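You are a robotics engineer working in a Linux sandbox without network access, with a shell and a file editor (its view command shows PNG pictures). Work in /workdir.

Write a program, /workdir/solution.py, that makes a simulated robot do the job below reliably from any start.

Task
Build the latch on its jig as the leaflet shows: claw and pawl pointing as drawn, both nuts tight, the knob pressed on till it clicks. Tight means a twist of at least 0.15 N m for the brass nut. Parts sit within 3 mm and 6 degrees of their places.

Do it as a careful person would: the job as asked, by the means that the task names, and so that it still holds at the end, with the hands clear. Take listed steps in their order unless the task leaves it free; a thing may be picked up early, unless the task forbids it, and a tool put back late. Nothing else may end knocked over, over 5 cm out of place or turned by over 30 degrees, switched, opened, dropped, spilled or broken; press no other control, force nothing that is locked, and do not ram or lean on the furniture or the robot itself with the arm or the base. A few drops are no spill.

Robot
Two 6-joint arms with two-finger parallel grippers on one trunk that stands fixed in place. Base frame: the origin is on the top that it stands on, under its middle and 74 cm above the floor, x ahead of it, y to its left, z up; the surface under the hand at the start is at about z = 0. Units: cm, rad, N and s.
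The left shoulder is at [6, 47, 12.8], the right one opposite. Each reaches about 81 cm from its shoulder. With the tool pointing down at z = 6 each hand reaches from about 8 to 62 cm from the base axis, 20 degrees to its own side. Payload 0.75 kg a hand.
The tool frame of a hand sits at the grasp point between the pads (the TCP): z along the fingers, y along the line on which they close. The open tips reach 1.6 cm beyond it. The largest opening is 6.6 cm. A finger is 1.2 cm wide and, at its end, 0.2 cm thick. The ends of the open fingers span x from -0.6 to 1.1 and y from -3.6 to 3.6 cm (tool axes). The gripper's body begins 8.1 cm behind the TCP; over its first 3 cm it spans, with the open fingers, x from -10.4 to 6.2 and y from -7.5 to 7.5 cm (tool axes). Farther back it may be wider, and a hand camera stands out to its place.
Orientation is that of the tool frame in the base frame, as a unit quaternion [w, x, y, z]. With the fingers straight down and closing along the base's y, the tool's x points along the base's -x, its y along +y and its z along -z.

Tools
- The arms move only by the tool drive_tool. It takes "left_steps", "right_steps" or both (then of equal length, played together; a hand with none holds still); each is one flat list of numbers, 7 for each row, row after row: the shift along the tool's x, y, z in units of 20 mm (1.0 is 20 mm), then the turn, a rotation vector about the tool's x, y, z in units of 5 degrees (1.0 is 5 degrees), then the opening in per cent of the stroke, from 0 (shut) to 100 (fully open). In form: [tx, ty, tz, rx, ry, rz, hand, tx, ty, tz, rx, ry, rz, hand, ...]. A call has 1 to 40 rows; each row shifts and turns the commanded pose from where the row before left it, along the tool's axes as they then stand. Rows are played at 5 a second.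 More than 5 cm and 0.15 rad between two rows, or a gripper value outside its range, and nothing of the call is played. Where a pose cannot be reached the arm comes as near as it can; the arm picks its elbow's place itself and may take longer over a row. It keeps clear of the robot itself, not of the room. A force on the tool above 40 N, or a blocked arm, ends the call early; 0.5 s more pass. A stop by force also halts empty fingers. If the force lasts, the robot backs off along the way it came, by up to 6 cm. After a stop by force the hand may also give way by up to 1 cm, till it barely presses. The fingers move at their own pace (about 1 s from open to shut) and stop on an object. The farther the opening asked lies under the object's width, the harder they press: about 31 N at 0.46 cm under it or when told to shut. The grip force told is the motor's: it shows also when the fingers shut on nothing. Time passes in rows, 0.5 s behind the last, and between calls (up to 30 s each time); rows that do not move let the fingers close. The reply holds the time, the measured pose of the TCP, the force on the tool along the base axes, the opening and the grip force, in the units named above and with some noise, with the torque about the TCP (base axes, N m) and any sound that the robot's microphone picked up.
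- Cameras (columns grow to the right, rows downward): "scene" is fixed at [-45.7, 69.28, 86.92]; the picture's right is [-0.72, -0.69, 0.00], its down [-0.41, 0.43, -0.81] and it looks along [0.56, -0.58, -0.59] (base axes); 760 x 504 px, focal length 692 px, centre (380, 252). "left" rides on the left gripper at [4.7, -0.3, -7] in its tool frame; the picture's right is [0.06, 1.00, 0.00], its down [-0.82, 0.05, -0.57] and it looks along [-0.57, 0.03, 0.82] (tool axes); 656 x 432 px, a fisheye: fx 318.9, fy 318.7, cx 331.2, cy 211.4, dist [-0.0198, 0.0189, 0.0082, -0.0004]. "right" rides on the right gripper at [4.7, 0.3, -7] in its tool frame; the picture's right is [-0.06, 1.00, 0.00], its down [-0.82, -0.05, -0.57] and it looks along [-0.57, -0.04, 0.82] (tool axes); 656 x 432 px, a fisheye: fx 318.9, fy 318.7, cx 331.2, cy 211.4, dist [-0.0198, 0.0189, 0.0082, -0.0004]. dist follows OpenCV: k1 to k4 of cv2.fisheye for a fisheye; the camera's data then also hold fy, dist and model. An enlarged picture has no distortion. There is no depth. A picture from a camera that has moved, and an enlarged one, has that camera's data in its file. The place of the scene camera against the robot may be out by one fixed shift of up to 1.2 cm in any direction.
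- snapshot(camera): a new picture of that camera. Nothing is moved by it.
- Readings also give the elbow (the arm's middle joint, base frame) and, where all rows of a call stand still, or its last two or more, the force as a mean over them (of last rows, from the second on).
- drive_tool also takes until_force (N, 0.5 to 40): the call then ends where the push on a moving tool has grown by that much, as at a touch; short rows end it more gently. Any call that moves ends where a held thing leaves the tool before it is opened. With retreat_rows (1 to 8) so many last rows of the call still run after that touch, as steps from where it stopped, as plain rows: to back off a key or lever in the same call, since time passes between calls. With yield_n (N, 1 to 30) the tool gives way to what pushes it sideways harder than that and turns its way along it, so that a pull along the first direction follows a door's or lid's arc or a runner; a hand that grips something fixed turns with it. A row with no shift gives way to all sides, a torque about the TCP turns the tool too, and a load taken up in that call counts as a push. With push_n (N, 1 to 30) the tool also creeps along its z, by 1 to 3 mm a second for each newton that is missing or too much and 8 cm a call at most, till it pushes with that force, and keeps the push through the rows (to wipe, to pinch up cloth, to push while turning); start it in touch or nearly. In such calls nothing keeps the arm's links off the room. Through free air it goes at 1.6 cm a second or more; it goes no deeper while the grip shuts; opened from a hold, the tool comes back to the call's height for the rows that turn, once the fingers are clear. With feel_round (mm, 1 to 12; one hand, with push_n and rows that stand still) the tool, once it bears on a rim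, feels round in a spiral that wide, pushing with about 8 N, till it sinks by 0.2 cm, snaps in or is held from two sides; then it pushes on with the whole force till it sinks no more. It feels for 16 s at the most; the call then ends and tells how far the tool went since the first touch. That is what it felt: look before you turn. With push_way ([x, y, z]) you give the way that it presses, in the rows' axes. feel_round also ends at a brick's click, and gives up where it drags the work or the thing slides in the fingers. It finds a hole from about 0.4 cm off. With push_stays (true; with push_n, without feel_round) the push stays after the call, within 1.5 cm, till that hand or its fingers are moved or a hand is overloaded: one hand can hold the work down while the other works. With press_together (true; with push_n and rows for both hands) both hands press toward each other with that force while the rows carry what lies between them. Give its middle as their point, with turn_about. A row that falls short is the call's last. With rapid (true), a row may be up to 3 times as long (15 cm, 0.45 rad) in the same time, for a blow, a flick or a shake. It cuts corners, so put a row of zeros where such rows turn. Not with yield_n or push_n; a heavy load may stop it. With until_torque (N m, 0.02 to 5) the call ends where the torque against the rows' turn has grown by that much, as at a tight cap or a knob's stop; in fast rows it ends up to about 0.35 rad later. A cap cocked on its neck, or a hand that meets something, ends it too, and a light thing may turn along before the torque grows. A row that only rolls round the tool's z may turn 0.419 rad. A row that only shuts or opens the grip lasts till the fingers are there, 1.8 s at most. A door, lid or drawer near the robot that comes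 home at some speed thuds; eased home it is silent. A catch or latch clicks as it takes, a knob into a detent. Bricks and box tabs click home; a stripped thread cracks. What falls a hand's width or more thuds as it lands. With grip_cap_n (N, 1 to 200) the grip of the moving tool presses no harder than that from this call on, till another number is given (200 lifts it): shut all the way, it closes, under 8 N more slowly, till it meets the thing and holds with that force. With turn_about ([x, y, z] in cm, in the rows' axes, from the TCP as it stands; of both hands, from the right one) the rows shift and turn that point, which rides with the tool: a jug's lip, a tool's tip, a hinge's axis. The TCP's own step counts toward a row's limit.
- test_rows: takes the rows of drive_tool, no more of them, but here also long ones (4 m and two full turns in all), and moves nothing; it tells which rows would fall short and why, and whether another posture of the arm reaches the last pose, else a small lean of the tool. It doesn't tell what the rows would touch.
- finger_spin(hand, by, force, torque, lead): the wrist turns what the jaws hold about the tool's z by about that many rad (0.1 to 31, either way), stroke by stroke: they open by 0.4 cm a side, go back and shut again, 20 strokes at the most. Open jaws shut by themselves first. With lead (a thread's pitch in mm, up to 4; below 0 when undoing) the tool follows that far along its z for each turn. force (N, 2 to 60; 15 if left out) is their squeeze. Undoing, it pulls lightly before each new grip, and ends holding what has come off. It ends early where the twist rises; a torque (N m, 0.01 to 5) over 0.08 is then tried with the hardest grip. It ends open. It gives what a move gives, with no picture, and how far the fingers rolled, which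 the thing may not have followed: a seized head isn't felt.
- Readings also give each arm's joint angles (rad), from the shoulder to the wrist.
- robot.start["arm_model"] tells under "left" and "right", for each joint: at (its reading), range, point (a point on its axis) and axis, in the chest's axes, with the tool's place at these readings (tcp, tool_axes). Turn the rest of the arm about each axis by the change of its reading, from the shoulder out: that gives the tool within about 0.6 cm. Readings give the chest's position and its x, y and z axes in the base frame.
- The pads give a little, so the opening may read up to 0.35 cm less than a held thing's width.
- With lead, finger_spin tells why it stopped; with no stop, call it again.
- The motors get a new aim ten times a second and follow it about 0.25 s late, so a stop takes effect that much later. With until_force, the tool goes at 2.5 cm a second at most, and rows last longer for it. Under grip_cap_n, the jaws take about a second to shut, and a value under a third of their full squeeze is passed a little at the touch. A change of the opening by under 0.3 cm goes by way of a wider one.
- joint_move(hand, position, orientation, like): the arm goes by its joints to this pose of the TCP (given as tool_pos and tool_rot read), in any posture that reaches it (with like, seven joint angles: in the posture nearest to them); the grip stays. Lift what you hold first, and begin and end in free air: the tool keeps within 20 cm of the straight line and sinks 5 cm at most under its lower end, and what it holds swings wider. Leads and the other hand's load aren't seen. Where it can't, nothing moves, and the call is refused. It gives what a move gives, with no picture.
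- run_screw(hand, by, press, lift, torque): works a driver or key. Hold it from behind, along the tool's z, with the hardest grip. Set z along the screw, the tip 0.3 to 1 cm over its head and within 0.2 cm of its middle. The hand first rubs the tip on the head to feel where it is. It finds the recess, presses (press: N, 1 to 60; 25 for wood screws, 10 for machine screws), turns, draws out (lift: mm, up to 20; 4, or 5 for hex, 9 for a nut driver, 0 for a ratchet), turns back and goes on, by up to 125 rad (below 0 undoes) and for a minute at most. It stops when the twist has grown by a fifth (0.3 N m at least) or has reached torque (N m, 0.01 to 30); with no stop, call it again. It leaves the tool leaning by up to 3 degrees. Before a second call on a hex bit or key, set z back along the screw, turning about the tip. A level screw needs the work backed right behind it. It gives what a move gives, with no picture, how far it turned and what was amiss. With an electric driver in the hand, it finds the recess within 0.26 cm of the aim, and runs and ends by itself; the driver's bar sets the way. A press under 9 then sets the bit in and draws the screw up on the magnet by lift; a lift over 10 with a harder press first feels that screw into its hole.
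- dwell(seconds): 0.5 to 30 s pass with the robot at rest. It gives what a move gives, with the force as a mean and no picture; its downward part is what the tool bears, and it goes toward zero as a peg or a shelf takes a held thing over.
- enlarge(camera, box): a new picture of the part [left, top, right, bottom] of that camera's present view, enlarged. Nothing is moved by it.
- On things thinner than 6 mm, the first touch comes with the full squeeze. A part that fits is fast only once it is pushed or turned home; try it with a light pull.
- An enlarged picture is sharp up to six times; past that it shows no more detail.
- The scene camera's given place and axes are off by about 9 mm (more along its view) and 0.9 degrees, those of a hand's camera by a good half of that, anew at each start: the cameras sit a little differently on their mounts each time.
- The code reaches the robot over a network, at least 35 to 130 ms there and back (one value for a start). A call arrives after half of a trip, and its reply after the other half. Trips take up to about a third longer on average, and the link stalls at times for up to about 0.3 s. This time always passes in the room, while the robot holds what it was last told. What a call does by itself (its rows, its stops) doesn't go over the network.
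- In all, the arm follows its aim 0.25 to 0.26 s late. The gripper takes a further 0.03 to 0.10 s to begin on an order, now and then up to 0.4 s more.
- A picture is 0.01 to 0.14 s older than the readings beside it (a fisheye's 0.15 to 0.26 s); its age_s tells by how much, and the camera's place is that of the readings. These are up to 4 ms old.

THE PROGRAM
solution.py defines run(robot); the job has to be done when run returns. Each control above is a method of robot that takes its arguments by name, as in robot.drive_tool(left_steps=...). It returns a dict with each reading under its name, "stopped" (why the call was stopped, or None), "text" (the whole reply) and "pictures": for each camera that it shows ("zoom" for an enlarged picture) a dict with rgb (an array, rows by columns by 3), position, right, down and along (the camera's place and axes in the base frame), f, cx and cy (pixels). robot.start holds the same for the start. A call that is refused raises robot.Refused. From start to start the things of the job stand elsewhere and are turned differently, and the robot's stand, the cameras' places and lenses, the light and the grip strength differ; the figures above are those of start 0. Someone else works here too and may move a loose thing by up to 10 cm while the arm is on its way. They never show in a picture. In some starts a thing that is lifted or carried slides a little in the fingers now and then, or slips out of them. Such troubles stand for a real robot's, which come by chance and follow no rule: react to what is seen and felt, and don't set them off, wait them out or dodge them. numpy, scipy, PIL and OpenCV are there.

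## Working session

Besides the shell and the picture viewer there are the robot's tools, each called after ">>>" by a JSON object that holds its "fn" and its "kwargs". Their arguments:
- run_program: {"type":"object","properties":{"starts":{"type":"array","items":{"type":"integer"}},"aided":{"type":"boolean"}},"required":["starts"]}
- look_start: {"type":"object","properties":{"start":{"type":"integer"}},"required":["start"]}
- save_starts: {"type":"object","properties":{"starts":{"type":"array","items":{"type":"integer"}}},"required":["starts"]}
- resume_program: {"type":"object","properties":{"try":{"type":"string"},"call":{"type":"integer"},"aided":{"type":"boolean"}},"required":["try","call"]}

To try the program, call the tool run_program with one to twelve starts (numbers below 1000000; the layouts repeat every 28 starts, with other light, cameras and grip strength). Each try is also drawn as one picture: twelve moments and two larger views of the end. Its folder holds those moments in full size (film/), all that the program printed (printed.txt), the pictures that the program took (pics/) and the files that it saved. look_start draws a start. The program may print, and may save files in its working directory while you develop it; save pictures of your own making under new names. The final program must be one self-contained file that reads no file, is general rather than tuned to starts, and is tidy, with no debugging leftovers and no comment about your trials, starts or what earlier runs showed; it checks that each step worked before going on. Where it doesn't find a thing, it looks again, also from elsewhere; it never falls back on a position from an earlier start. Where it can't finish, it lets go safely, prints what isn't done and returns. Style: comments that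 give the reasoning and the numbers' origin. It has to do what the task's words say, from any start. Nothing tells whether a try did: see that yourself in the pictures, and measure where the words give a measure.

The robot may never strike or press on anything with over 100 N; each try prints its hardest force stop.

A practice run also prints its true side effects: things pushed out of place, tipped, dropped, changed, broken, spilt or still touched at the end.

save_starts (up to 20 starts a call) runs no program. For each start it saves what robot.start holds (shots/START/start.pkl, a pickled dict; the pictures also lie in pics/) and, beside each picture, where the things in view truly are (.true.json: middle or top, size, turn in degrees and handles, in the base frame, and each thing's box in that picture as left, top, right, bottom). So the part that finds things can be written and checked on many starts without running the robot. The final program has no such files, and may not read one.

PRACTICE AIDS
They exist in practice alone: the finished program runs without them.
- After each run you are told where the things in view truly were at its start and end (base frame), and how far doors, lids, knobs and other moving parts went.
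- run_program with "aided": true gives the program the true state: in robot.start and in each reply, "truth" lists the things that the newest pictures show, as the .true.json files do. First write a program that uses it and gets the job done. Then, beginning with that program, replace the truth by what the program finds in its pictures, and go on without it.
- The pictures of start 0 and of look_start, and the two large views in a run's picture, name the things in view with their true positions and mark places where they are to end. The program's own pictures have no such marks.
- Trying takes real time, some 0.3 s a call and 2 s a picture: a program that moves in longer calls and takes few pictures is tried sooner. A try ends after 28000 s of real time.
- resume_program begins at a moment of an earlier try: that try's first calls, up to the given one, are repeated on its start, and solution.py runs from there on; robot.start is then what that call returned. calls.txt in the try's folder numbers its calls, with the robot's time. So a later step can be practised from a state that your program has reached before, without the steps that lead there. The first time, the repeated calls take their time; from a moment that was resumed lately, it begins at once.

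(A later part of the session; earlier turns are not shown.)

```bash
cd /workdir; cat src/a_geom.py src/b_shapes.py
```

```text
import contextlib
import functools
import itertools
import math
from typing import NamedTuple

import cv2
import numpy as np
from scipy.linalg import block_diag
from scipy.spatial import ConvexHull
from scipy.spatial.distance import cdist
from scipy.spatial.transform import Rotation


# ----------------------------------------------------------------------------------------------
# Poses. Lengths are in mm, poses are 4 x 4 matrices, and angles are in degrees unless noted.
# ----------------------------------------------------------------------------------------------
UP = np.array([0.0, 0.0, 1.0])


def pose(p=(0, 0, 0), R=None):
    T = np.eye(4)
    T[:3, 3] = p
    if R is not None:
        T[:3, :3] = R
    return T


def turn(axis, degrees):
    i, j = {'x': (1, 2), 'y': (2, 0), 'z': (0, 1)}[axis]
    T = np.eye(4)
    T[i, i] = T[j, j] = math.cos(math.radians(degrees))
    T[j, i] = math.sin(math.radians(degrees))
    T[i, j] = -T[j, i]
    return T


def shift(x, y, z):
    return pose((x, y, z))


def inv(T):
    return pose(-T[:3, :3].T @ T[:3, 3], T[:3, :3].T)


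def apply(T, points):
    return np.asarray(points, float) @ T[:3, :3].T + T[:3, 3]


def apart(A, B, points):
    """How far each of these points of a body lies, at pose A, from where it lies at pose B."""
    return apply(A, points) - apply(B, points)


def twist(T):
    """The shift (mm) and the rotation vector (rad) of a pose."""
    return np.r_[T[:3, 3], Rotation.from_matrix(T[:3, :3]).as_rotvec()]


def untwist(v):
    return pose(v[:3], Rotation.from_rotvec(v[3:]).as_matrix())


def blend(A, B, mm, degrees=3.0):
    """Poses on the straight way from A (left out) to B, in steps of at most that size."""
    way = twist(inv(A) @ B)
    count = max(math.ceil(np.linalg.norm(way[:3]) / mm), math.ceil(np.degrees(np.linalg.norm(way[3:])) / degrees), 1)
    return [A @ untwist(way * (i + 1) / count) for i in range(count)]


def raised(T, mm):
    return shift(0, 0, mm) @ T


def unit(v):
    return v / (np.linalg.norm(v, axis=-1, keepdims=True) + 1e-12)


def cross(a, b):
    a, b = np.asarray(a), np.asarray(b)
    return a[..., [1, 2, 0]] * b[..., [2, 0, 1]] - a[..., [2, 0, 1]] * b[..., [1, 2, 0]]


def yaw_of(T):
    return np.degrees(np.arctan2(T[1, 0] - T[0, 1], T[0, 0] + T[1, 1]))


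def tilt_of(T):
    return np.degrees(np.arccos(np.clip(T[2, 2], -1, 1)))


def wrap(angle, period=360.0):
    return (angle + period / 2) % period - period / 2


def adjoint(T):
    """Carries a small twist from the frame T into the frame that T is given in."""
    R, p = T[:3, :3], T[:3, 3]
    return np.block([[R, cross(p, R.T).T], [np.zeros((3, 3)), R]])


# ----------------------------------------------------------------------------------------------
# Shapes: stacks of rings, kept as edges (to be found in pictures) and triangles (which hide them).
# ----------------------------------------------------------------------------------------------
class Shape:
    def __init__(self, edges, sides, weight, triangles, normals):
        self.edges = edges          # (n, 2, 3) end points
        self.sides = sides          # (n, 2, 3) normals of the two faces that meet there
        self.weight = weight        # (n, 2) trust in the edge as an outline and as a crease
        self.triangles = triangles  # (m, 3, 3)
        self.normals = normals      # (m, 3) outward; a triangle wound against it is a hole

    def __add__(self, other):
        return Shape(*(np.concatenate(pair) for pair in zip(vars(self).values(), vars(other).values())))

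    def at(self, T):
        R = T[:3, :3]
        return Shape(apply(T, self.edges), self.sides @ R.T, self.weight,
                     apply(T, self.triangles), self.normals @ R.T)

    def trusted(self, factor):
        return Shape(self.edges, self.sides, self.weight * factor, self.triangles, self.normals)

    def corners(self):
        return self.edges.reshape(-1, 3)

    def middle(self):
        return (self.corners().min(0) + self.corners().max(0)) / 2

    def radius(self):
        return np.linalg.norm(self.corners() - self.middle(), axis=1).max()

    def dots(self, spacing):
        """Points along the edges, about so far apart."""
        counts = (np.linalg.norm(self.edges[:, 1] - self.edges[:, 0], axis=1) / spacing).astype(int) + 2
        points = np.concatenate([np.linspace(a, b, n) for (a, b), n in zip(self.edges, counts)])
        return points[np.unique(np.round(points / spacing), axis=0, return_index=True)[1]]

    def grounded(self, T):
        """That pose, raised or lowered till the shape touches the table."""
        return raised(T, -apply(T, self.corners())[:, 2].min())

    def resting(self, T):
        """The pose in which the shape comes to rest on the table if it is let go at T."""
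        volumes = np.linalg.det(self.triangles)
        centre = volumes @ self.triangles.sum(1) / (4 * volumes.sum())
        planes, down = ConvexHull(self.corners() - centre).equations, -T[2, :3]
        for _ in range(8):  # it tips onto the face of its hull that its weight points through
            down = planes[(planes[:, :3] @ down / -planes[:, 3]).argmax(), :3]
        pivot = min(apply(T, self.corners()), key=lambda corner: corner[2])
        tipping = Rotation.align_vectors([-UP], [T[:3, :3] @ down])[0].as_matrix()
        return self.grounded(pose(pivot, tipping) @ shift(*-pivot) @ T)


def loft(outlines, heights, crease=0.3):
    """The solid through outlines of equally many corners, lowest first; clockwise ones make a hole."""
    ring = np.array([np.c_[o, np.full(len(o), z)] for o, z in zip(outlines, heights)], float)
    ahead = np.roll(ring, -1, axis=1)
    wall = unit(cross(ahead[1:] - ring[:-1], ring[1:] - ahead[:-1]))
    lid = np.broadcast_to(UP, (1,) + ring.shape[1:])
    faces = np.concatenate([-lid, wall, lid])

    def join(*columns):
        return np.stack(columns, axis=2).reshape(-1, len(columns), 3)

    edges = np.concatenate([join(ring, ahead), join(ring[:-1], ring[1:])])
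    sides = np.concatenate([join(faces[:-1], faces[1:]), join(np.roll(wall, 1, axis=1), wall)])
    sharp = (sides[:, 0] * sides[:, 1]).sum(1) < 0.85
    ends, next_ends = ring[[0, -1]], ahead[[0, -1]]
    triangles = np.concatenate([
        join(ring[:-1], ahead[:-1], ahead[1:]), join(ring[:-1], ahead[1:], ring[1:]),
        join(ends[:1] * UP, next_ends[:1], ends[:1]), join(ends[1:] * UP, ends[1:], next_ends[1:])])
    normals = np.concatenate([wall, wall, -lid, lid]).reshape(-1, 3)
    return Shape(edges, sides, np.c_[np.ones(len(edges)), crease * sharp], triangles, normals)


def inset(outline, by):
    along = unit(np.roll(outline, -1, axis=0) - outline)
    left = along[:, ::-1] * [-1, 1]
    before = np.roll(left, 1, axis=0)
    return outline + by * (left + before) / (1 + (left * before).sum(1, keepdims=True))


def plate(outline, z0, z1, bevel=0.0, holes=(), crease=0.3):
    shape = None
    for o in [np.array(outline, float)] + [h[::-1] for h in holes]:
        if bevel:
            part = loft([inset(o, bevel), o, o, inset(o, bevel)], [z0, z0 + bevel, z1 - bevel, z1], crease)
        else:
            part = loft([o, o], [z0, z1], crease)
        shape = part if shape is None else shape + part
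    return shape


def circle(x, y, radius, corners=24, first=0.0):
    a = np.radians(first) + np.arange(corners) * 2 * np.pi / corners
    return np.c_[x + radius * np.cos(a), y + radius * np.sin(a)]


def box(x0, x1, y0, y1):
    return np.array([(x0, y0), (x1, y0), (x1, y1), (x0, y1)], float)


def turned(profile, x=0.0, y=0.0, corners=32, bore=False, crease=0.3):
    """A solid of revolution (or a bore) from (radius, height) pairs."""
    return loft([circle(x, y, r, corners)[::-1 if bore else 1] for r, _ in profile], [z for _, z in profile], crease)


def hidden(points, shape):
    """Which points are covered by the shape; both are given in the camera's frame."""
    corners = shape.triangles.reshape(-1, 3)
    if not len(points) or corners[:, 2].min() > points[:, 2].max():
        return np.zeros(len(points), bool)
    if corners[:, 2].min() > 1:
        rays, own = points[:, :2] / points[:, 2:], corners[:, :2] / corners[:, 2:]
        if (rays.min(0) > own.max(0)).any() or (rays.max(0) < own.min(0)).any():
            return np.zeros(len(points), bool)
    a, b, c = shape.triangles.transpose(1, 0, 2)
    depth = (shape.normals * a).sum(1)
    front = depth < 0
    a, b, c, normals, depth = a[front], b[front], c[front], shape.normals[front], depth[front]
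    winding = np.sign((cross(b - a, c - a) * normals).sum(1)).astype(np.float32)
    # The points are drawn 0.4 mm towards the camera, so that their own faces do not hide them.
    p = (points - 0.4 * unit(points)).astype(np.float32)
    hit = p @ normals.T.astype(np.float32) < depth - 0.05
    for u, v in ((a, b), (b, c), (c, a)):
        hit &= p @ (cross(u, v) * winding[:, None]).T.astype(np.float32) < 0
    return hit @ winding > 0.5


# ----------------------------------------------------------------------------------------------
# The things of the job. The sizes were measured in hand-camera pictures from several sides.
# Every part is drawn as it lies in the leaflet's view from above: x to the right, y to the back.
# ----------------------------------------------------------------------------------------------
PIVOTS = np.array([(-34.05, -3.5), (34.05, 3.5)])  # the pawl's bolt and the claw's bolt
POCKET_FLOOR, JIG_TOP = 22.0, 30.4
HEAD, SHOULDER, BOLT_LENGTH = 8.0, 19.7, 37.0
SHEET, LEVER, STRAP = 2.9, 8.4, 4.0  # thickness of the bracket, of pawl and claw, of the strap
PIN, PIN_TOP = (-18.4, 28.3), 20.2
NUT_HEIGHT, KNOB_HEIGHT = 15.9, 26.0
FLANGE = shift(0, 53.6, 0) @ turn('x', 66.3)  # x along the flange, y up its outer face, z into it
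HOOK = shift(42.5, 8.6, 0) @ turn('z', 107.5) @ turn('x', 102)  # likewise, for the bracket's spring hook
REST_HEIGHT = 12.0
TIP = 14.5  # how far the fingers' ends lie beyond the TCP


def jig_shape():
    corners = ((51.2, -21.6, -90), (51.2, 42.4, 0), (-51.2, 42.4, 90), (-51.2, -21.6, 180))
    top = np.concatenate([circle(x, y, 3.7, 12, first)[:4] for x, y, first in corners])
    base = plate(box(-74.7, 74.7, -49.2, 49.9), -0.2, 10.7, 0.9)
    base.weight[base.edges[:, :, 2].max(1) < 2] *= 0.3  # its foot is lost in its own shadow
    shape = base + plate(box(-54.9, 54.9, -25.4, 46.1), 10.7, POCKET_FLOOR).trusted(0.4)
    shape += plate(top, POCKET_FLOOR, JIG_TOP, 0, [circle(x, y, 11.8, 6) for x, y in PIVOTS], crease=0.5)
    shape += plate(box(-43.15, 37.15, -46.8, -30.7), 10.7, 10.71, crease=1.0)  # the label
    for x in (-66.15, 66.15):
        for y in (-39.65, 40.25):
            shape += turned([(5.2, 10.7), (5.2, 14.8), (4.6, 15.4)], x, y, 16).trusted(0.3)
    return shape


def bracket_shape():
    outline = [(-49.6, 52.0), (-46.8, 44.3), (-47.9, 37.4), (-52.9, 32.3), (-59.8, 30.3), (-65.9, 30.3),
               (-65.8, 24.3), (-46.9, -14.4), (-41.9, -18.5), (20.0, -51.4), (26.0, -51.6), (26.9, -48.7),
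               (21.9, -40.8), (22.8, -32.6), (30.0, -27.5), (39.0, -30.3), (46.3, -40.6), (52.2, -43.5),
               (59.0, -41.4), (58.8, -33.5), (30.1, 52.2)]
    holes = [circle(*PIVOTS[0], 6.84), circle(*PIVOTS[1], 5.9), circle(-28.9, 19.5, 3.15, 16),
             circle(-18.8, 4.4, 3.15, 16), circle(50.1, -34.5, 4.1, 16)]
    hook = [(-0.5, 1.2), (13.4, 1.2), (13.4, 11.3), (5.6, 11.3), (5.6, 16.2), (8.1, 16.2), (8.1, 20), (-0.5, 20)]
    return (plate(outline, 0, SHEET, 0.35, holes)
            + plate(box(-49.9, 29.7, 1, 18.9), 0, 2.4, 0.3).at(FLANGE).trusted(0.6)
            + plate(hook, 0, 2.3, 0.3).at(HOOK).trusted(0.3))


def pawl_shape():
    outline = [(-25.4, 22.3), (-10.7, -1.2), (-8.3, -6.7), (-3.6, -10.0), (2.2, -10.4), (45.3, -2.1),
               (45.0, 3.7), (7.3, 11.1), (-11.2, 33.3), (-19.2, 37.2), (-26.9, 31.3)]
    return (plate(outline, 0, LEVER, 0.55, [circle(0, 0, 5.8)], crease=0.6)
            + turned([(2.95, LEVER), (2.95, PIN_TOP - 0.9), (2.05, PIN_TOP)], *PIN, corners=20, crease=0.6))


def claw_shape():
    outline = [(-20, -2), (-15, -7), (-17, -29), (-13, -43), (-8, -43), (-7, -20), (-2, -15.5), (6, -15.5),
               (11, -20), (11, -38), (15.9, -38), (18, -17), (8.1, -1.5), (7.6, 3.1), (4.9, 6.6), (0.6, 8.2),
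               (-2.9, 7.5), (-5.7, 5.7), (-6.9, 4), (-21, 4)]
    return plate(outline, 0, LEVER, 0.55, [circle(0, 0, 5.8)])


def strap_shape():
    half = np.linalg.norm(PIVOTS[1])
    outline = np.r_[circle(half, 0, 9.5, 12, -90)[:7], circle(-half, 0, 9.5, 12, 90)[:7]]
    return plate(outline, 0, STRAP, 0.55, [circle(-half, 0, 4.5), circle(half, 0, 4.5)])


def rest_shape(length):
    """Two bars and the low link between them, on which the bracket or the strap lies ready."""
    return (plate(box(-30, -20, -length / 2, length / 2), 0, REST_HEIGHT, 0.4)
            + plate(box(20, 30, -length / 2, length / 2), 0, REST_HEIGHT, 0.4)
            + plate(box(-20, 20, -5, 5), 0, 6, 0.4).trusted(0.3))


def leaflet_shape():
    """The board, leaning back from the middle of its foot. The unseen ribs make its face an obstacle."""
    ribs = [plate(box(-200, 200, y, y + 27), -1.5, -1).trusted(0) for y in range(27, 270, 54)]
    return sum(ribs, plate(box(-210, 210, 0, 297), -2, 0, crease=1.0)).at(shift(0, 0, 4) @ turn('x', 61.5))


def fingers_shape(opening, slack=0.0):
    """Both fingers in the tool's frame, each grown by slack. Only their wedges are true to size."""
    wedge = [(-26, -15.85, 16.95, 3.95, 19.0), (TIP, -1.2, 8.8, -0.15, 1.55)]  # z, x from, to, y from, to
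    root = [(-62, -18, 22, 7.5, 27), (-54, -24, 29, 7, 27), (-46, -23, 30, 6, 26), (-38, -20, 21, 5.2, 23), wedge[0]]
    fingers = []
    for side, (levels, trust) in itertools.product((1, -1), ((wedge, 1), (root, 0))):
        outlines = [box(x0 - slack, x1 + slack, *sorted(side * (opening / 2 + y) for y in (y0 - slack, y1 + slack)))
                    for _, x0, x1, y0, y1 in levels]
        fingers.append(loft(outlines, [level[0] + slack for level in levels], 0.5).trusted(trust))
    shape = sum(fingers[1:], fingers[0])
    shape.weight[shape.edges[:, :, 2].max(1) < -20] = 0
    return shape


SHAPES = {
    'leaflet': leaflet_shape(), 'bracket rest': rest_shape(60), 'strap rest': rest_shape(40),
    'jig': jig_shape(), 'bracket': bracket_shape(), 'pawl': pawl_shape(), 'claw': claw_shape(), 'strap': strap_shape(),
    'bolt': plate(circle(0, 0, 10.97, 6), 0, HEAD, 0.55, crease=0.6) + turned(
        [(5.38, HEAD), (5.38, SHOULDER - 1.35), (3.97, SHOULDER), (3.97, BOLT_LENGTH - 1.1), (2.87, BOLT_LENGTH)],
        crease=0.6),
    'nut': turned([(9.4, 0), (10.25, 1), (10.25, NUT_HEIGHT - 1), (9.4, NUT_HEIGHT)], crease=0.5) + turned(
        [(5.1, 0), (4.4, 0.7), (4.4, NUT_HEIGHT - 0.7), (5.1, NUT_HEIGHT)], bore=True, crease=0.5),
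    'knob': turned([(7.35, 0), (7.95, 0.6), (7.95, 14), (9.17, 18.2), (9.17, 23), (7, KNOB_HEIGHT)]),
}
```

```bash
cd /workdir; cat src/c_view.py
```

```text
# ----------------------------------------------------------------------------------------------
# Pictures, and fitting the shapes' edges to them.
# ----------------------------------------------------------------------------------------------
class Body:
    """A shape at a pose."""

    def __init__(self, shape, T):
        self.shape, self.T = shape, T


class View:
    """A pinhole picture; T is the camera's pose (x right, y down, z along the view)."""

    def __init__(self, picture):
        self.T = self.told = camera_pose(picture)
        self.rgb = np.asarray(picture['rgb'])[..., :3]
        self.size = np.array(self.rgb.shape[1::-1])
        self.f = float(picture['f'])
        self.centre = np.array([picture['cx'], picture['cy']]) - 0.5
        self.cache = {}

    def pixels(self, points):
        """Where points of the camera's frame appear."""
        return self.f * points[..., :2] / np.maximum(points[..., 2:], 1e-3) + self.centre

    def project(self, points):
        return self.pixels(apply(inv(self.T), points))

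    def on_level(self, pixels, height=0.0):
        """Where the rays through these pixels meet the level of that height."""
        rays = np.insert((pixels - self.centre) / self.f, 2, 1.0, axis=-1) @ self.T[:3, :3].T
        return self.T[:3, 3] + rays * (height - self.T[2, 3]) / np.minimum(rays[..., 2:], -1e-3)

    def scale(self, point):
        """Pixels per mm at that point."""
        return self.f / max(apply(inv(self.T), point)[2], 10.0)

    def inside(self, pixels, margin=3):
        return ((pixels > margin) & (pixels < self.size - 1 - margin)).all(-1)

    def sample(self, pixels, blur):
        if blur not in self.cache:
            self.cache[blur] = cv2.GaussianBlur(self.rgb.astype(np.float32), (0, 0), blur)
        grid = pixels.reshape(len(pixels), -1, 2).astype(np.float32)
        colours = cv2.remap(self.cache[blur], grid, None, cv2.INTER_LINEAR, borderMode=cv2.BORDER_REPLICATE)
        return colours.reshape(pixels.shape[:-1] + (3,))

    def edge_maps(self, cell):
        """For each of 8 directions, how clear an edge each cell of the picture holds (0 to 1)."""
        if 'edges' not in self.cache:
            image = cv2.GaussianBlur(self.rgb.astype(np.float32), (0, 0), 0.9)
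            fine = image - cv2.GaussianBlur(image, (0, 0), 3.0)
            gx, gy = cv2.Sobel(fine, -1, 1, 0) / 8, cv2.Sobel(fine, -1, 0, 1) / 8
            xx, yy, xy = (cv2.blur((a * b).sum(2), (3, 3)) for a, b in ((gx, gx), (gy, gy), (gx, gy)))
            power = np.hypot(xx - yy, 2 * xy)
            strength, angle = power / (power + (1 + 0.015 * image.mean(2)) ** 2), np.arctan2(2 * xy, xx - yy)
            self.cache['edges'] = [strength * np.clip(2 * np.cos(angle - k * math.pi / 4) - 1, 0, 1) for k in range(8)]
        if ('edges', cell) not in self.cache:
            pooled = [cv2.dilate(m, np.ones((cell, cell), np.uint8))[cell // 2::cell, cell // 2::cell]
                      for m in self.cache['edges']]
            maps = np.array([cv2.GaussianBlur(m, (0, 0), 0.7) for m in pooled])
            self.cache['edges', cell] = maps - 0.5 * maps.mean(0)  # clutter has edges in all directions
        return self.cache['edges', cell]

    def colours(self):
        """Masks of the four colours of the job's things, told from the table's by ratios, which shadows keep."""
        if 'colours' not in self.cache:
            red, green, blue = np.log(cv2.GaussianBlur(self.rgb.astype(np.float32), (0, 0), 1.0) + 10).transpose(2, 0, 1)
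            warm, yellow = red - blue, green - (red + blue) / 2
            # The table is the warmest of the large, bright faces. Against it, steel and black paint read
            # about -0.22, the strap -1.1, brass +0.65 and the knob +0.9 with a yellow of -0.5.
            plain = (green > np.percentile(green, 75) - 0.5) & (np.abs(warm - 0.25) < 0.3)
            warm -= np.percentile(warm[plain], 80) if plain.any() else 0.3
            self.cache['colours'] = {'grey': (warm < -0.125) & (warm > -0.6), 'blue': warm < -0.6,
                                     'brass': (warm > 0.25) & (yellow > -0.1), 'red': (warm > 0.25) & (yellow < -0.2)}
        return self.cache['colours']

    def silhouette(self, body):
        """The pixels that a body covers."""
        shape, mask = body.shape.at(inv(self.T) @ body.T), np.zeros(self.size[::-1], bool)
        corners = self.pixels(shape.corners())
        low, high = (np.clip(v, 0, self.size).astype(int) for v in (corners.min(0), corners.max(0) + 2))
        if (high > low).all():
            step = int(max(high - low) / 130) + 1
            grid = np.mgrid[low[0]:high[0]:step, low[1]:high[1]:step].T + (step - 1) / 2
            far = 5000 * np.insert((grid - self.centre) / self.f, 2, 1.0, axis=2)
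            covered = hidden(far.reshape(-1, 3), shape).reshape(grid.shape[:2]).repeat(step, 0).repeat(step, 1)
            mask[low[1]:high[1], low[0]:high[0]] = covered[:high[1] - low[1], :high[0] - low[0]]
        return mask


def grown(mask, pixels):
    return cv2.distanceTransform((~mask).astype(np.uint8), cv2.DIST_L2, 3) <= pixels


def camera_pose(picture):
    axes = np.array([picture['right'], picture['down'], picture['along']], float).T
    return pose(np.array(picture['position']) * 10, Rotation.from_matrix(axes).as_matrix())


class Trace:
    """Points along the edges of a body that a view should show, where other bodies do not cover them."""

    def __init__(self, view, body, others=(), most=600):
        self.view, self.body = view, body
        shape = body.shape.at(inv(view.T) @ body.T)
        facing = (shape.sides * shape.edges[:, :1]).sum(2) < 0
        weight = np.where(facing[:, 0] != facing[:, 1], shape.weight[:, 0], shape.weight[:, 1] * facing[:, 0])
        ends = view.pixels(shape.edges)
        length = np.linalg.norm(ends[:, 1] - ends[:, 0], axis=1)
        length = np.minimum(length, 3000) * (weight > 0) * (shape.edges[:, :, 2].min(1) > 10)
        total = np.cumsum(length)
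        spacing = max(np.clip(total[-1] / 150, 2, 5), total[-1] / (3 * most))
        marks = np.arange(spacing / 2, total[-1], spacing)
        index = np.searchsorted(total, marks)
        part = (1 - (total[index] - marks) / length[index])[:, None]
        points = shape.edges[index, 0] * (1 - part) + shape.edges[index, 1] * part
        keep = np.flatnonzero(~hidden(points, shape))
        possible = weight[index[keep]].sum()
        keep = keep[view.inside(view.pixels(points[keep]))]
        for other in others:
            if other is not body and len(keep):
                keep = keep[~hidden(points[keep], other.shape.at(inv(view.T) @ other.T))]
        self.shown = weight[index[keep]].sum() / max(possible, 1e-9)
        keep = keep[::len(keep) // most + 1]
        self.weight = weight[index[keep]]
        a, b = body.shape.edges[index[keep]].transpose(1, 0, 2)
        self.points, self.along = a + part[keep] * (b - a), unit(b - a)
        self.scale = view.scale(apply(body.T, body.shape.middle()))

    def place(self):
        """The points' pixels and the edges' normals there, at the body's present pose."""
        T = inv(self.view.T) @ self.body.T
        at = self.view.pixels(apply(T, self.points))
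        along = unit(self.view.pixels(apply(T, self.points + 0.1 * self.along)) - at)
        return at, along[:, ::-1] * [-1, 1]

    def slide(self, reach):
        """The shift in the picture (pixels) that lays the edges best onto it, and its merit."""
        if not len(self.points):
            return np.zeros(2), 0.0
        at, normal = self.place()
        cell = int(np.clip(round(reach / 14), 2, 6))
        n = int(reach / cell) + 1
        if ('padded', cell, n) not in self.view.cache:
            self.view.cache['padded', cell, n] = np.pad(self.view.edge_maps(cell), ((0, 0), (n, n + 1), (n, n + 1)))
        windows = np.lib.stride_tricks.sliding_window_view(
            self.view.cache['padded', cell, n], (2 * n + 1, 2 * n + 1), axis=(1, 2))
        bins = np.round(np.arctan2(normal[:, 1], normal[:, 0]) * 8 / np.pi).astype(int) % 8
        x, y = ((at + 0.5) // cell).astype(int).T
        merit = np.tensordot(self.weight.astype(np.float32), windows[bins, y, x], 1) / (self.weight.sum() + 5)
        away = np.arange(-n, n + 1) / n
        merit *= 1 - 0.1 * (away[:, None] ** 2 + away[None] ** 2)
        row, column = np.unravel_index(merit.argmax(), merit.shape)
        return np.array([column - n, row - n], float) * cell, float(merit.max())

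    def search(self, reach):
        """Find, for each point, the likeliest step in colour across the edge within reach (pixels)."""
        at, self.normal = self.place()
        step = max(0.5, reach / 12)
        offsets = np.arange(-14, 15) * step
        along = self.normal[:, ::-1] * [-1, 1]
        grid = (at[:, None, None] + offsets[None, :, None, None] * self.normal[:, None, None]
                + np.array([-2.0, 0, 2.0])[None, None, :, None] * along[:, None, None])
        colour = self.view.sample(grid, 0.7 if step < 1 else 1.2).mean(2)
        slope = (colour[:, 2:] - colour[:, :-2]) / 2
        # A shadow's soft rim is a wide slope and an edge a narrow one: take the wide part away.
        wide = cv2.blur(slope, (9, 1), borderType=cv2.BORDER_REPLICATE)
        sharp = np.maximum(((slope - wide) * unit(slope)).sum(2), 0) / min(step, 1)
        strength = sharp / (sharp + 2 + 0.03 * colour[:, 1:-1].mean(2))
        peak = (sharp[:, 1:-1] >= sharp[:, :-2]) & (sharp[:, 1:-1] > sharp[:, 2:])
        merit = peak * strength[:, 1:-1] * np.exp(-(offsets[2:-2] / reach) ** 2)
        best = merit.argmax(1) + 1
        rows = np.arange(len(best))
        before, here, after = (sharp[rows, best + k] for k in (-1, 0, 1))
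        fine = np.clip(0.5 * (before - after) / np.minimum(before - 2 * here + after, -1e-6), -0.5, 0.5)
        self.found = at + (offsets[best + 1] + fine * step)[:, None] * self.normal
        self.strength = strength[rows, best] * (merit.max(1) > 0)

    def misses(self):
        return ((self.view.project(apply(self.body.T, self.points)) - self.found) * self.normal).sum(1)

    def pull(self, reach):
        """Normal equations (H, g) for a small twist of the body that would remove the misses."""
        misses = self.misses()
        slopes = np.einsum('ni,nij->nj', self.normal, pixel_slopes(self.view, self.body.T, self.points))
        # An edge is good to half a pixel and 0.12 mm of shape; its points share these errors,
        # so a whole body counts for no more than 25 independent ones.
        error = max(math.hypot(0.5, 0.12 * self.scale), 0.25 * reach)
        weight = self.weight * np.clip(2.5 * self.strength, 0, 1) / (1 + (misses / (1.6 * error)) ** 2) ** 2
        weight *= min(0.3, 25 / self.weight.sum()) / error ** 2
        return slopes.T @ (slopes * weight[:, None]), slopes.T @ (misses * weight)

    def support(self):
        """The share of the points that have a clear edge right under them."""
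        if not len(self.points):
            return 0.0
        good = np.clip(2.5 * self.strength, 0, 1) * (np.abs(self.misses()) < max(1.1, 0.3 * self.scale))
        return float((good * self.weight).sum() / (self.weight.sum() + 2))


def pixel_slopes(view, T, points):
    """How the pixels of a body's points move with a small twist of the body, as (n, 2, 6)."""
    to_camera = inv(view.T) @ T
    p = apply(to_camera, points)
    R = to_camera[:3, :3]
    shifts = view.f / p[:, 2, None, None] * (R[:2] - (p[:, :2] / p[:, 2:])[:, :, None] * R[2])
    return np.concatenate([shifts, cross(points[:, None], shifts)], axis=2)


def likeliest(view, shape, poses, covariance, reach, others=()):
    """Slide each of the poses over the picture; returns them as moved, the best first, with their merits."""
    tried = []
    for T in poses:
        trace = Trace(view, Body(shape, T), others, most=200)
        pixels, merit = trace.slide(reach)
        G = pixel_slopes(view, T, shape.middle()[None])[0][:, :3]
        C = covariance[:3, :3]
        tried.append((merit, T @ shift(*C @ G.T @ np.linalg.solve(G @ C @ G.T + np.eye(2), pixels))))
    return sorted(tried, key=lambda pair: -pair[0])


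def fit(view, body, expected, covariance, others, reach):
    """Pull the body's edges onto the picture, searching less far in each round; returns its trace.

    The body was expected at that pose, with that covariance.
    """
    prior = np.linalg.inv(covariance)
    for i, r in enumerate([r for r in (17, 12, 9, 6, 4, 3, 2.5, 2.5) if r <= reach]):
        if i % 3 == 0:
            trace = Trace(view, body, others)
        if not len(trace.points):
            break
        trace.search(r)
        for _ in range(3):
            H, g = trace.pull(r)
            body.T = body.T @ untwist(np.linalg.solve(H + prior, -g - prior @ twist(inv(expected) @ body.T)))
    return trace


def locate(view, shape, expected, covariance, others=()):
    """Fit a shape that is expected at about this pose. If that is vague, start from several guesses."""
    points = np.vstack([shape.middle(), shape.corners()[::len(shape.corners()) // 30 + 1]])
    G = pixel_slopes(view, expected, points)
    place, form = (math.sqrt(np.einsum('nij,jk,nik->n', g, covariance, g).max()) for g in (G[:1], G - G[0]))
    if place + form < 3.5:
        return fit(view, Body(shape, expected), expected, covariance, others, max(4, 2.6 * (place + form)))

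    def merit(trace):
        return trace.support() - 0.004 * surprise(expected, trace.body.T, covariance)

    # Sliding covers the place in the picture; the guesses cover what is left, in steps of a few pixels.
    # Till a fit is clearly right, new ones are scattered ever more narrowly round the best so far.
    gain = covariance @ G[0].T @ np.linalg.inv(G[0] @ covariance @ G[0].T + np.eye(2))
    scatter = np.linalg.cholesky(covariance).T @ (np.eye(6) - gain @ G[0]).T
    random, centre, traces = np.random.default_rng(0), expected, []
    for width, slide in ((1.2, min(3 * place + 4, 200)), (0.8, 24), (0.4, 24)):
        draws = width * random.standard_normal((int(min(form ** 1.5, 60)), 6)) @ scatter
        slid = likeliest(view, shape, [centre] + [centre @ untwist(d) for d in draws], covariance, slide, others)
        starts = zip([T for _, T in slid[:2] + slid], (6, 6, 12, 12, 17, 17)[:2 + int(form)])
        traces += [fit(view, Body(shape, T), expected, covariance, others, reach) for T, reach in starts]
        traces.append(fit(view, Body(shape, max(traces, key=merit).body.T), expected, covariance, others, 12))
        best = max(traces, key=merit)
        if form < 4 or best.support() > 0.88:
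            break
        centre = best.body.T
    return best


def surprise(expected, found, covariance):
    """The squared distance of two poses, in standard deviations."""
    away = twist(inv(expected) @ found)
    return away @ np.linalg.solve(covariance, away)


def spread(T, about, mm, degrees, axes=None):
    """The covariance of a pose's twist, for errors of a point of the body along the base's or other axes."""
    sigma = np.r_[np.broadcast_to(mm, 3), np.radians(np.broadcast_to(degrees, 3))]
    carry = adjoint(inv(T) @ pose(apply(T, about), axes))
    return carry @ np.diag(sigma ** 2) @ carry.T
```

```bash
cd /workdir; cat src/d_arm.py src/e_filter.py
```

```text
# ----------------------------------------------------------------------------------------------
# The arms. Joint angles are in rad and always as read; poses of the tool are true ones.
# ----------------------------------------------------------------------------------------------
JOINTS = [0, 1, 3, 4, 5, 6]  # the third of the seven listed joints does not exist on these arms
DOWN = pose(R=np.diag([-1.0, 1.0, -1.0]))  # fingers straight down, closing along the base's y
STROKE = 66.0
# Usable ranges: inside the true ones, and away from the stretched elbow and the straight wrist.
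LOWEST, HIGHEST = np.array([-2.2, -1.3, 0.5, -2.0, 0.35, -2.95]), np.array([2.2, 1.2, 3.0, 2.0, 2.1, 2.95])
# Measured from aims and readings of each joint: where it rests against its aim and how much farther
# friction holds it back (in rad, and in rad per N m of weight), and its stiffness (N mm per rad).
SAG = np.array([(0, -6, 6, 0, 1, 0), (0, 3.6, 0, 7.5, 2, 0)]) / 1000
FRICTION = np.array([(2.7, 3, 5, 3, 3, 3), (0, 1.3, 0, 0, 0, 0)]) / 1000
STIFFNESS = np.array([100, 120, 100, 25, 25, 25]) * 1000
# The hand as balls in the tool's frame (x, y, z, radius): rail, motor, wrist and the two cameras.
HAND = np.array([(0, 50, -96, 34), (0, -50, -96, 34), (0, 0, -100, 40), (0, 0, -150, 45), (0, 0, -200, 45),
                 (47, 0, -80, 17), (-45, 0, -135, 25), (-77, 0, -112, 36)], float)


class Trouble(Exception):
    """Something did not go as planned; the step may be tried again."""


class Stopped(Trouble):
    """The robot ended a move early."""


class Missing(Trouble):
    """A part is not where it was believed to be."""

    def __init__(self, thing):
        super().__init__(f'the {thing.kind} is lost from sight')
        self.thing = thing


class Arm:
    """One arm: its joints, how far their readings are off, and where it has been told to be."""

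    def __init__(self, robot, side):
        self.robot, self.side = robot, side
        model = robot.start['arm_model'][side]
        at, axes = np.array(model['at'])[JOINTS], np.array(model['axis'])[JOINTS]
        points = np.vstack([np.array(model['point'])[JOINTS], model['tcp']]) * 10
        self.shoulder = points[1] + np.array(robot.start['chest position']) * 10
        upper, fore, tool = np.diff(points[[1, 2, 4, 6]], axis=0)
        self.upper, self.fore, self.tool = np.linalg.norm([upper, fore, tool], axis=1)
        self.bend = math.atan2(upper @ cross(axes[1], UP), upper[2]) - at[1]  # the upper arm's lean at zero
        self.sign = np.sign([axes[0][2], 1, 1, axes[3] @ fore, 1, axes[5] @ tool])
        # Offsets of the six joints, their give under weight, and the twist of the camera on its mount.
        self.errors = np.zeros(18)
        self.load, self.clicked = None, False
        self.read(robot.start)
        self.lens = robot.start['pictures'][side]
        self.camera_mount = inv(self.told) @ camera_pose(self.lens)
        self.lag, self.grip, self.verdicts, self.set_out = np.zeros(6), 100.0, {}, (self.q, self.q)
        self.setbacks = []  # postures in which something went wrong
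        self.forget_aim()

    # --- Geometry

    def frames(self, q):
        """The frames of the six joints, each with z along its link, and that of the tool."""
        a = np.degrees(q * self.sign)
        waist = shift(*self.shoulder) @ turn('z', a[0])
        upper = waist @ turn('y', a[1] + math.degrees(self.bend))
        fore = upper @ shift(0, 0, self.upper) @ turn('y', a[2] - math.degrees(self.bend))
        rolled = fore @ shift(0, 0, self.fore) @ turn('z', a[3])
        wrist = rolled @ turn('y', a[4])
        hand = wrist @ turn('z', a[5])
        return waist, upper, fore, rolled, wrist, hand, hand @ shift(0, 0, self.tool)

    def screws(self, q):
        """The twist, in the base frame, of a unit turn of each joint, as columns."""
        frames = self.frames(q)
        axes = np.array([T[:3, k] for T, k in zip(frames, (2, 1, 1, 2, 1, 2))]) * self.sign[:, None]
        return np.c_[cross([T[:3, 3] for T in frames[:6]], axes), axes].T

    def torques(self, q, point, force):
        """The joints' torques (N mm) of a force at a point of the hand."""
        return self.screws(q).T @ np.r_[force, cross(point, force)]

    def weight_torques(self, q):
        """Roughly what the arm's own weight, some 15 N at the hand, asks of each joint (N m)."""
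        return self.torques(q, apply(self.frames(q)[6], (0, 0, -130)), -15 * UP) / 1000

    def offsets(self, q):
        return self.errors[:6] + self.errors[6:12] * self.weight_torques(q)

    def pose_at(self, q):
        return self.frames(q + self.offsets(q))[6]

    def elbow_angles(self, out, up):
        """Shoulder and elbow for a wrist that far out from the shoulder and above it, or None."""
        cosine = (out ** 2 + up ** 2 - self.upper ** 2 - self.fore ** 2) / (2 * self.upper * self.fore)
        if abs(cosine) > 1:
            return None
        fold = math.acos(cosine)
        lean = math.atan2(out, up) - math.atan2(self.fore * math.sin(fold), self.upper + self.fore * cosine)
        return lean - self.bend, fold + self.bend

    def inverse(self, T):
        """The joint angles of the plain chain for a pose, elbow up, or None."""
        x, y, z = T[:3, 3] - self.tool * T[:3, 2] - self.shoulder
        waist, angles = math.atan2(y, x), self.elbow_angles(math.hypot(x, y), z)
        if angles is None:
            return None
        R = (turn('z', math.degrees(waist)) @ turn('y', math.degrees(sum(angles)))).T @ T
        wrist = math.atan2(R[1, 2], R[0, 2]), math.acos(np.clip(R[2, 2], -1, 1)), math.atan2(R[2, 1], -R[2, 0])
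        return np.r_[waist, angles, wrist] * self.sign

    def joints_for(self, T, slack=0.0):
        """The readings at which the tool truly is at T, or None if they are not usable."""
        q = self.inverse(T)
        if q is None:
            return None
        q = q - self.offsets(q)
        return q if (q > LOWEST - slack).all() and (q < HIGHEST + slack).all() else None

    def between(self, start, end, mm=30.0, rad=0.12):
        """Postures from start (left out) to end; the wrist's radius and height change evenly, so it never dips."""
        def polar(q):
            x, y, z = self.frames(q)[4][:3, 3] - self.shoulder
            return np.array([q[0], math.hypot(x, y), z, q[3], q[1] + q[2] + q[4], q[5]])

        a, b = polar(start), polar(end)
        change = np.abs(b - a)
        angles = change[3] + change[4]
        travel = math.hypot(change[0] * max(a[1], b[1]), change[1], change[2]) + self.tool * angles
        count = max(math.ceil(travel / mm), math.ceil((change[0] + angles + change[5]) / rad), 1)
        path = []
        for waist, out, up, roll, pitch, spin in np.linspace(a, b, count + 1)[1:]:
            lean, fold = self.elbow_angles(out, up)
            path.append(np.array([waist, lean, fold, roll, pitch - lean - fold, spin]))
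        return path

    def tucked(self, waist, spin=0.0):
        """A posture with the hand drawn in and pointing down, some 18 cm over the table."""
        lean, fold = self.elbow_angles(260, 265)
        return np.array([waist, lean, fold, 0, math.pi - lean - fold - 0.15, spin])

    def line(self, T, mm, start=None):
        """Postures along the straight way to a pose."""
        start = self.pose_at(self.wanted) if start is None else start
        path = [self.joints_for(step, slack=0.09) for step in blend(start, T, mm)]
        if any(q is None for q in path):
            raise Trouble(f'the {self.side} hand cannot reach along its way')
        return path

    def balls(self, q, opening):
        """Links, hand and the roots of the fingers as balls in the base frame; the links come first."""
        frames = self.frames(q + self.errors[:6])
        links = [np.r_[apply(frames[k], (0, 0, z)), r] for k, r in ((1, 45), (2, 38)) for z in (70, 140, 210, 280)]
        hand = np.vstack([HAND] + [(3, side * (opening / 2 + 15), -52, 30) for side in (1, -1)])
        return np.vstack([links, np.c_[apply(frames[6], hand[:, :3]), hand[:, 3]]]), frames[6]

    def foot(self):
        """The arm's foot as balls, from its plate up to the shoulder."""
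        x, y, z = self.shoulder
        return np.vstack([np.c_[circle(x, y, 92, 16), np.zeros(16), np.full(16, 16)], (x, y, 40, 75), (x, y, z, 60)])

    # --- Readings

    def read(self, reply):
        w, x, y, z = reply[self.side + '_tool_rot']
        self.told = pose(np.array(reply[self.side + '_tool_pos']) * 10, Rotation.from_quat([x, y, z, w]).as_matrix())
        # The pose is told more finely than the angles, so these are worked out from it.
        listed, q = np.array(reply[self.side + '_joint angles'])[JOINTS], self.inverse(self.told)
        self.q = q if q is not None and np.abs(q - listed).max() < 0.03 else listed
        self.opening = reply[self.side + '_opening'] * 10
        self.force = np.array(reply[self.side + '_wrist_force'])
        self.torque = np.array(reply[self.side + '_torque'])
        self.clicked |= 'snap' in reply['text'] or 'click' in reply['text']

    @property
    def T(self):
        return self.pose_at(self.q)

    def camera(self, told):
        """The true pose of the camera, from the one that a picture tells."""
        return self.T @ inv(self.frames(self.q)[6]) @ told @ untwist(self.errors[12:])

    def slopes(self):
        """The tool's twist in the base frame for a unit change of each joint's offset and give."""
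        screws = self.screws(self.q + self.offsets(self.q))
        return np.c_[screws, screws * self.weight_torques(self.q)]

    def nudge(self, change):
        self.errors += change

    # --- Moves

    def call(self, control, **arguments):
        """Run one of the robot's controls. After a stop, the aim that the motors hold is no longer known."""
        try:
            reply = getattr(self.robot, control)(**arguments)
        except self.robot.Refused as refusal:
            self.forget_aim()
            raise Trouble(str(refusal)) from refusal
        self.read(reply)
        if reply['stopped']:
            self.forget_aim()
        if self.load and self.opening < 1:
            raise Missing(self.load)
        return reply

    def forget_aim(self):
        self.wanted, self.heading, self.aim_known = self.q, np.zeros(6), False
        self.aim = self.aim_for(self.q)

    def aim_for(self, q, push=0.0):
        """The aim that leads each joint by its sag and, in the way that it turns, by its friction.

        A push (N, downwards) is asked of the joints by their stiffness: an aim that just lay lower
        would also swing the soft wrist, and shove the work sideways.
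        """
        weight = self.weight_torques(q)
        lead = self.heading * (FRICTION[0] + FRICTION[1] * np.abs(weight)) - SAG[0] - SAG[1] * weight - self.lag
        return q + lead + self.torques(q, self.frames(q)[6][:3, 3], -push * UP) / STIFFNESS

    def restate_aim(self):
        """Rows are steps from the last aim; a joint move on the spot says outright where that is."""
        aim = self.aim
        T = self.frames(aim)[6]
        x, y, z, w = Rotation.from_matrix(T[:3, :3]).as_quat().tolist()
        reply = self.call('joint_move', hand=self.side, position=(T[:3, 3] / 10).tolist(), orientation=[w, x, y, z],
                          like=np.insert(aim, 2, 0).tolist())
        self.aim_known = not reply['stopped']

    def rows(self, start, end):
        """The rows from one aim to another, each within the drive's limits of 5 cm and 0.15 rad."""
        step = twist(inv(self.frames(start)[6]) @ self.frames(end)[6])
        pieces = max(1, math.ceil(np.linalg.norm(step[:3]) / 48), math.ceil(np.linalg.norm(step[3:]) / 0.145))
        stops = [self.frames(aim)[6] for aim in np.linspace(start, end, pieces + 1)]
        steps = [twist(inv(before) @ after) for before, after in itertools.pairwise(stops)]
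        return [[*step[:3] / 20, *np.degrees(step[3:]) / 5, self.grip] for step in steps]

    def allowed(self, q):
        """Whether the robot's own guard, which keeps wide of all its body, lets the arm take this posture."""
        key = tuple(np.round(q / 0.01))
        if key not in self.verdicts:
            step = twist(inv(self.frames(self.aim)[6]) @ self.frames(self.aim_for(q))[6])
            row = np.r_[step[:3] / 20, np.degrees(step[3:]) / 5, self.grip].tolist()
            self.verdicts[key] = self.robot.test_rows(**{self.side + '_steps': row})['text']
        return 'no clear posture' not in self.verdicts[key]

    def follow(self, path, push=0.0, rest=0):
        """Lead the joints through these postures, one a row, then stand for `rest` rows."""
        if not self.aim_known:
            self.restate_aim()
        rows, self.set_out = [], (self.q, self.wanted)
        for q in path:
            self.heading = np.clip(self.heading + 2 * (q - self.wanted) / FRICTION[0], -1, 1)
            self.wanted, before, self.aim = q, self.aim, self.aim_for(q, push)
            rows += self.rows(before, self.aim)
        self.play(rows, rest)

    def unbend(self):
        """Bring back an elbow that is stretched or past its stretch, where drawing the hand in would fold it wrongly.

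        The hand is tipped inwards with the wrist at its stop (2.2 rad), which leaves the drive only the elbow for it.
        """
        if self.q[2] < 0.33 and self.q[4] > 1.8:
            bent = self.q + (0.6 - self.q[2]) * np.array([0, -0.5, 1, 0, 0, 0])
            bent[4] = 2.18
            self.follow(np.linspace(self.q, bent, 7)[1:], rest=2)

    def roll(self, to, step=0.4, rest=0, **stops):
        """Turn the last joint alone; rows that do no more than that may be this long (rad)."""
        if not self.aim_known:
            self.restate_aim()
        change = (to - self.wanted[5]) * np.eye(6)[5]
        count = int(abs(change[5]) / step) + 1
        self.wanted, self.aim = self.wanted + change, self.aim + change
        self.play([[0, 0, 0, 0, 0, self.sign[5] * np.degrees(change[5]) / 5 / count, self.grip]] * count, rest, **stops)

    def play(self, moves, rest, **stops):
        rows = moves + [[0, 0, 0, 0, 0, 0, self.grip]] * rest
        for first in range(0, len(rows), 40):
            steps = {self.side + '_steps': np.ravel(rows[first:first + 40]).tolist()}
            reply = self.call('drive_tool', **steps, **stops)
            if reply['stopped']:
                raise Stopped(reply['stopped'])
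            if 'out of reach' in reply['text']:
                self.forget_aim()
                if moves:  # a wrist that stands wound up against a tight nut is told to fall short, too
                    raise Trouble(f'the {self.side} arm fell short')

    def learn_lag(self, gain):
        """In free air, what is left between the readings and the wanted posture is more lag.

        A joint that stands still while its aim comes up from behind tells nothing of that.
        """
        error, went, asked = self.q - self.wanted, self.q - self.set_out[0], self.wanted - self.set_out[1]
        waiting = (np.abs(went) < 0.3 * np.abs(asked)) & (error * asked > 0) & (np.abs(asked) > 0.001)
        self.lag = np.clip(self.lag + gain * error * ~waiting, -0.05, 0.05)

    def set_opening(self, mm):
        self.grip = float(np.clip(100 * mm / STROKE, 0, 100))
        self.follow([], rest=3)


# ----------------------------------------------------------------------------------------------
# What is known. The joints' readings are off by degrees, but steadily so: one Kalman filter holds
# these errors together with the poses of all things, and every picture improves them all.
# ----------------------------------------------------------------------------------------------
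# Spread of the joints' offsets (rad), of their give (rad per N m) and of a camera on its mount.
ARM_ERRORS = np.r_[np.radians([0.6, 0.7, 0.7, 2.5, 2.0, 2.0]), 1e-6, 0.002, 0.002, 0.002, 0.002, 1e-6,
                   [6.0] * 3, [0.008] * 3]
ARM_DRIFT = np.r_[np.radians([0.03, 0.03, 0.03, 0.1, 0.1, 0.1]), np.zeros(12)]  # from one posture to a far one


class Thing:
    """`local` is its pose on its holder: a hand, another thing, or None for the table."""

    def __init__(self, kind, shape=None):
        self.kind, self.shape = kind, shape or SHAPES[kind]
        self.dots = self.shape.dots(max(4.0, self.shape.radius() / 12))
        self.holder, self.local = None, np.eye(4)
        self.propped = False  # it may lie on something else, or lean on it

    @property
    def T(self):
        return self.holder.T @ self.local if self.holder else self.local

    def middle(self):
        return apply(self.T, self.shape.middle())

    def toppled(self):
        return tilt_of(self.T) > 45

    def nudge(self, change):
        self.local = self.local @ untwist(change)


class Filter:
    def __init__(self, arms):
        self.rows, self.P = {}, np.zeros((0, 0))
        self.last_seen_from = {arm: arm.q for arm in arms}
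        for arm in arms:
            self.reset(arm, np.diag(ARM_ERRORS ** 2))

    def reset(self, entry, covariance):
        if entry not in self.rows:
            self.rows[entry] = slice(len(self.P), len(self.P) + len(covariance))
            self.P = block_diag(self.P, covariance)
        rows = self.rows[entry]
        self.P[rows], self.P[:, rows] = 0, 0
        self.P[rows, rows] = covariance

    def put(self, thing, holder, local, mm, degrees):
        """Say anew where a thing is on its holder, and how well that is known along the holder's axes."""
        thing.holder, thing.local = holder, local
        self.reset(thing, spread(local, thing.shape.middle(), mm, degrees))

    def loosen(self, thing, mm, degrees, about=None, axes=None):
        """The thing may have moved on its holder by this much, turning about that point of it."""
        rows, about = self.rows[thing], thing.shape.middle() if about is None else about
        self.P[rows, rows] += spread(thing.local, about, mm, degrees, axes)

    def drift(self, arm, amount):
        rows = self.rows[arm]
        self.P[rows, rows] += np.diag(ARM_DRIFT ** 2) * amount

    def slopes(self, entry):
        """The twist, in the base frame, of a thing or a tool for a unit change of each unknown."""
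        J = np.zeros((6, len(self.P)))
        while isinstance(entry, Thing):
            J[:, self.rows[entry]] = adjoint(entry.T)
            entry = entry.holder
        if entry:
            J[:, self.rows[entry]] = np.c_[entry.slopes(), np.zeros((6, 6))]
        return J

    def hand_over(self, thing, holder):
        """The thing stays where it is but goes with another holder from now on."""
        T, F = thing.T, np.eye(len(self.P))
        F[self.rows[thing]] = adjoint(inv(T)) @ (self.slopes(thing) - self.slopes(holder))
        self.P = F @ self.P @ F.T
        thing.holder, thing.local = holder, inv(holder.T) @ T if holder else T

    def begin_view(self, arm, picture):
        self.drift(arm, min(np.abs(arm.q - self.last_seen_from[arm]).sum(), 1.0))
        self.last_seen_from[arm] = arm.q
        view = View(picture)
        view.T = arm.camera(view.told)
        return view

    def expect(self, arm, view, thing):
        """How the thing's pose in the picture depends on the unknowns, and how uncertain it is."""
        camera = self.slopes(arm)
        camera[:, self.rows[arm].stop - 6:self.rows[arm].stop] = adjoint(view.T)
        J = adjoint(inv(thing.T)) @ (self.slopes(thing) - camera)
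        # The readings are steady to 0.1 mm. A size is good to as much and half a pixel, which tells on distance.
        ray = thing.middle() - view.T[:3, 3]
        axes = Rotation.align_vectors([ray], [UP])[0].as_matrix()
        along = 0.1 + math.hypot(0.1, 0.5 / view.scale(thing.middle())) * np.linalg.norm(ray) / thing.shape.radius()
        return J, J @ self.P @ J.T + spread(thing.T, thing.shape.middle(), (0.1, 0.1, along), 0.15, axes)

    def observe(self, arm, view, thing, others=(), least=0.55, stray=None):
        """Find the thing in the picture. If enough of its edges are there, learn from it and say True.

        It may have strayed by so much (mm, degrees), and has if that fits clearly better.
        """
        others = [other for other in others if other is not thing]
        J, S = self.expect(arm, view, thing)
        trace = locate(view, thing.shape, thing.T, S, others)
        if stray is not None and (trace.support() < 0.9 or surprise(thing.T, trace.body.T, S) > 16):
            wide = S + spread(thing.local, thing.shape.middle(), *stray)
            moved = locate(view, thing.shape, thing.T, wide, others)
            better = moved.support() > trace.support() + 0.04 and surprise(thing.T, moved.body.T, S) > 6
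            if moved.support() > least and (better or surprise(thing.T, trace.body.T, S) > 16):
                note('STRAYED', thing.kind, trace.support(), moved.support())
                self.loosen(thing, *stray)
                trace, S = moved, wide
        if trace.support() < least or trace.shown < 0.12 or surprise(thing.T, trace.body.T, S) > 40:
            return False
        # The slopes hold for small changes only, so after a first step the fit is made again from there.
        seen = inv(view.T) @ trace.body.T
        self.correct(self.P @ J.T @ np.linalg.solve(S, twist(inv(thing.T) @ trace.body.T)), arm, view)
        step = twist(inv(thing.T) @ view.T @ seen)
        if np.linalg.norm(step[:3]) > 0.5:
            J, S = self.expect(arm, view, thing)
            trace = fit(view, Body(thing.shape, view.T @ seen), thing.T, S, others, 4)
            self.correct(self.P @ J.T @ np.linalg.solve(S, twist(inv(thing.T) @ trace.body.T)), arm, view)
            seen = inv(view.T) @ trace.body.T
        trace.body.T = view.T @ seen
        H, PJ = trace.pull(2.5)[0], self.P @ J.T
        self.P -= PJ @ np.linalg.solve(np.eye(6) + H @ S, H) @ PJ.T
        self.P = (self.P + self.P.T) / 2
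        return True

    def correct(self, change, arm, view):
        for entry, rows in self.rows.items():
            entry.nudge(change[rows])
        view.T = arm.camera(view.told)
```

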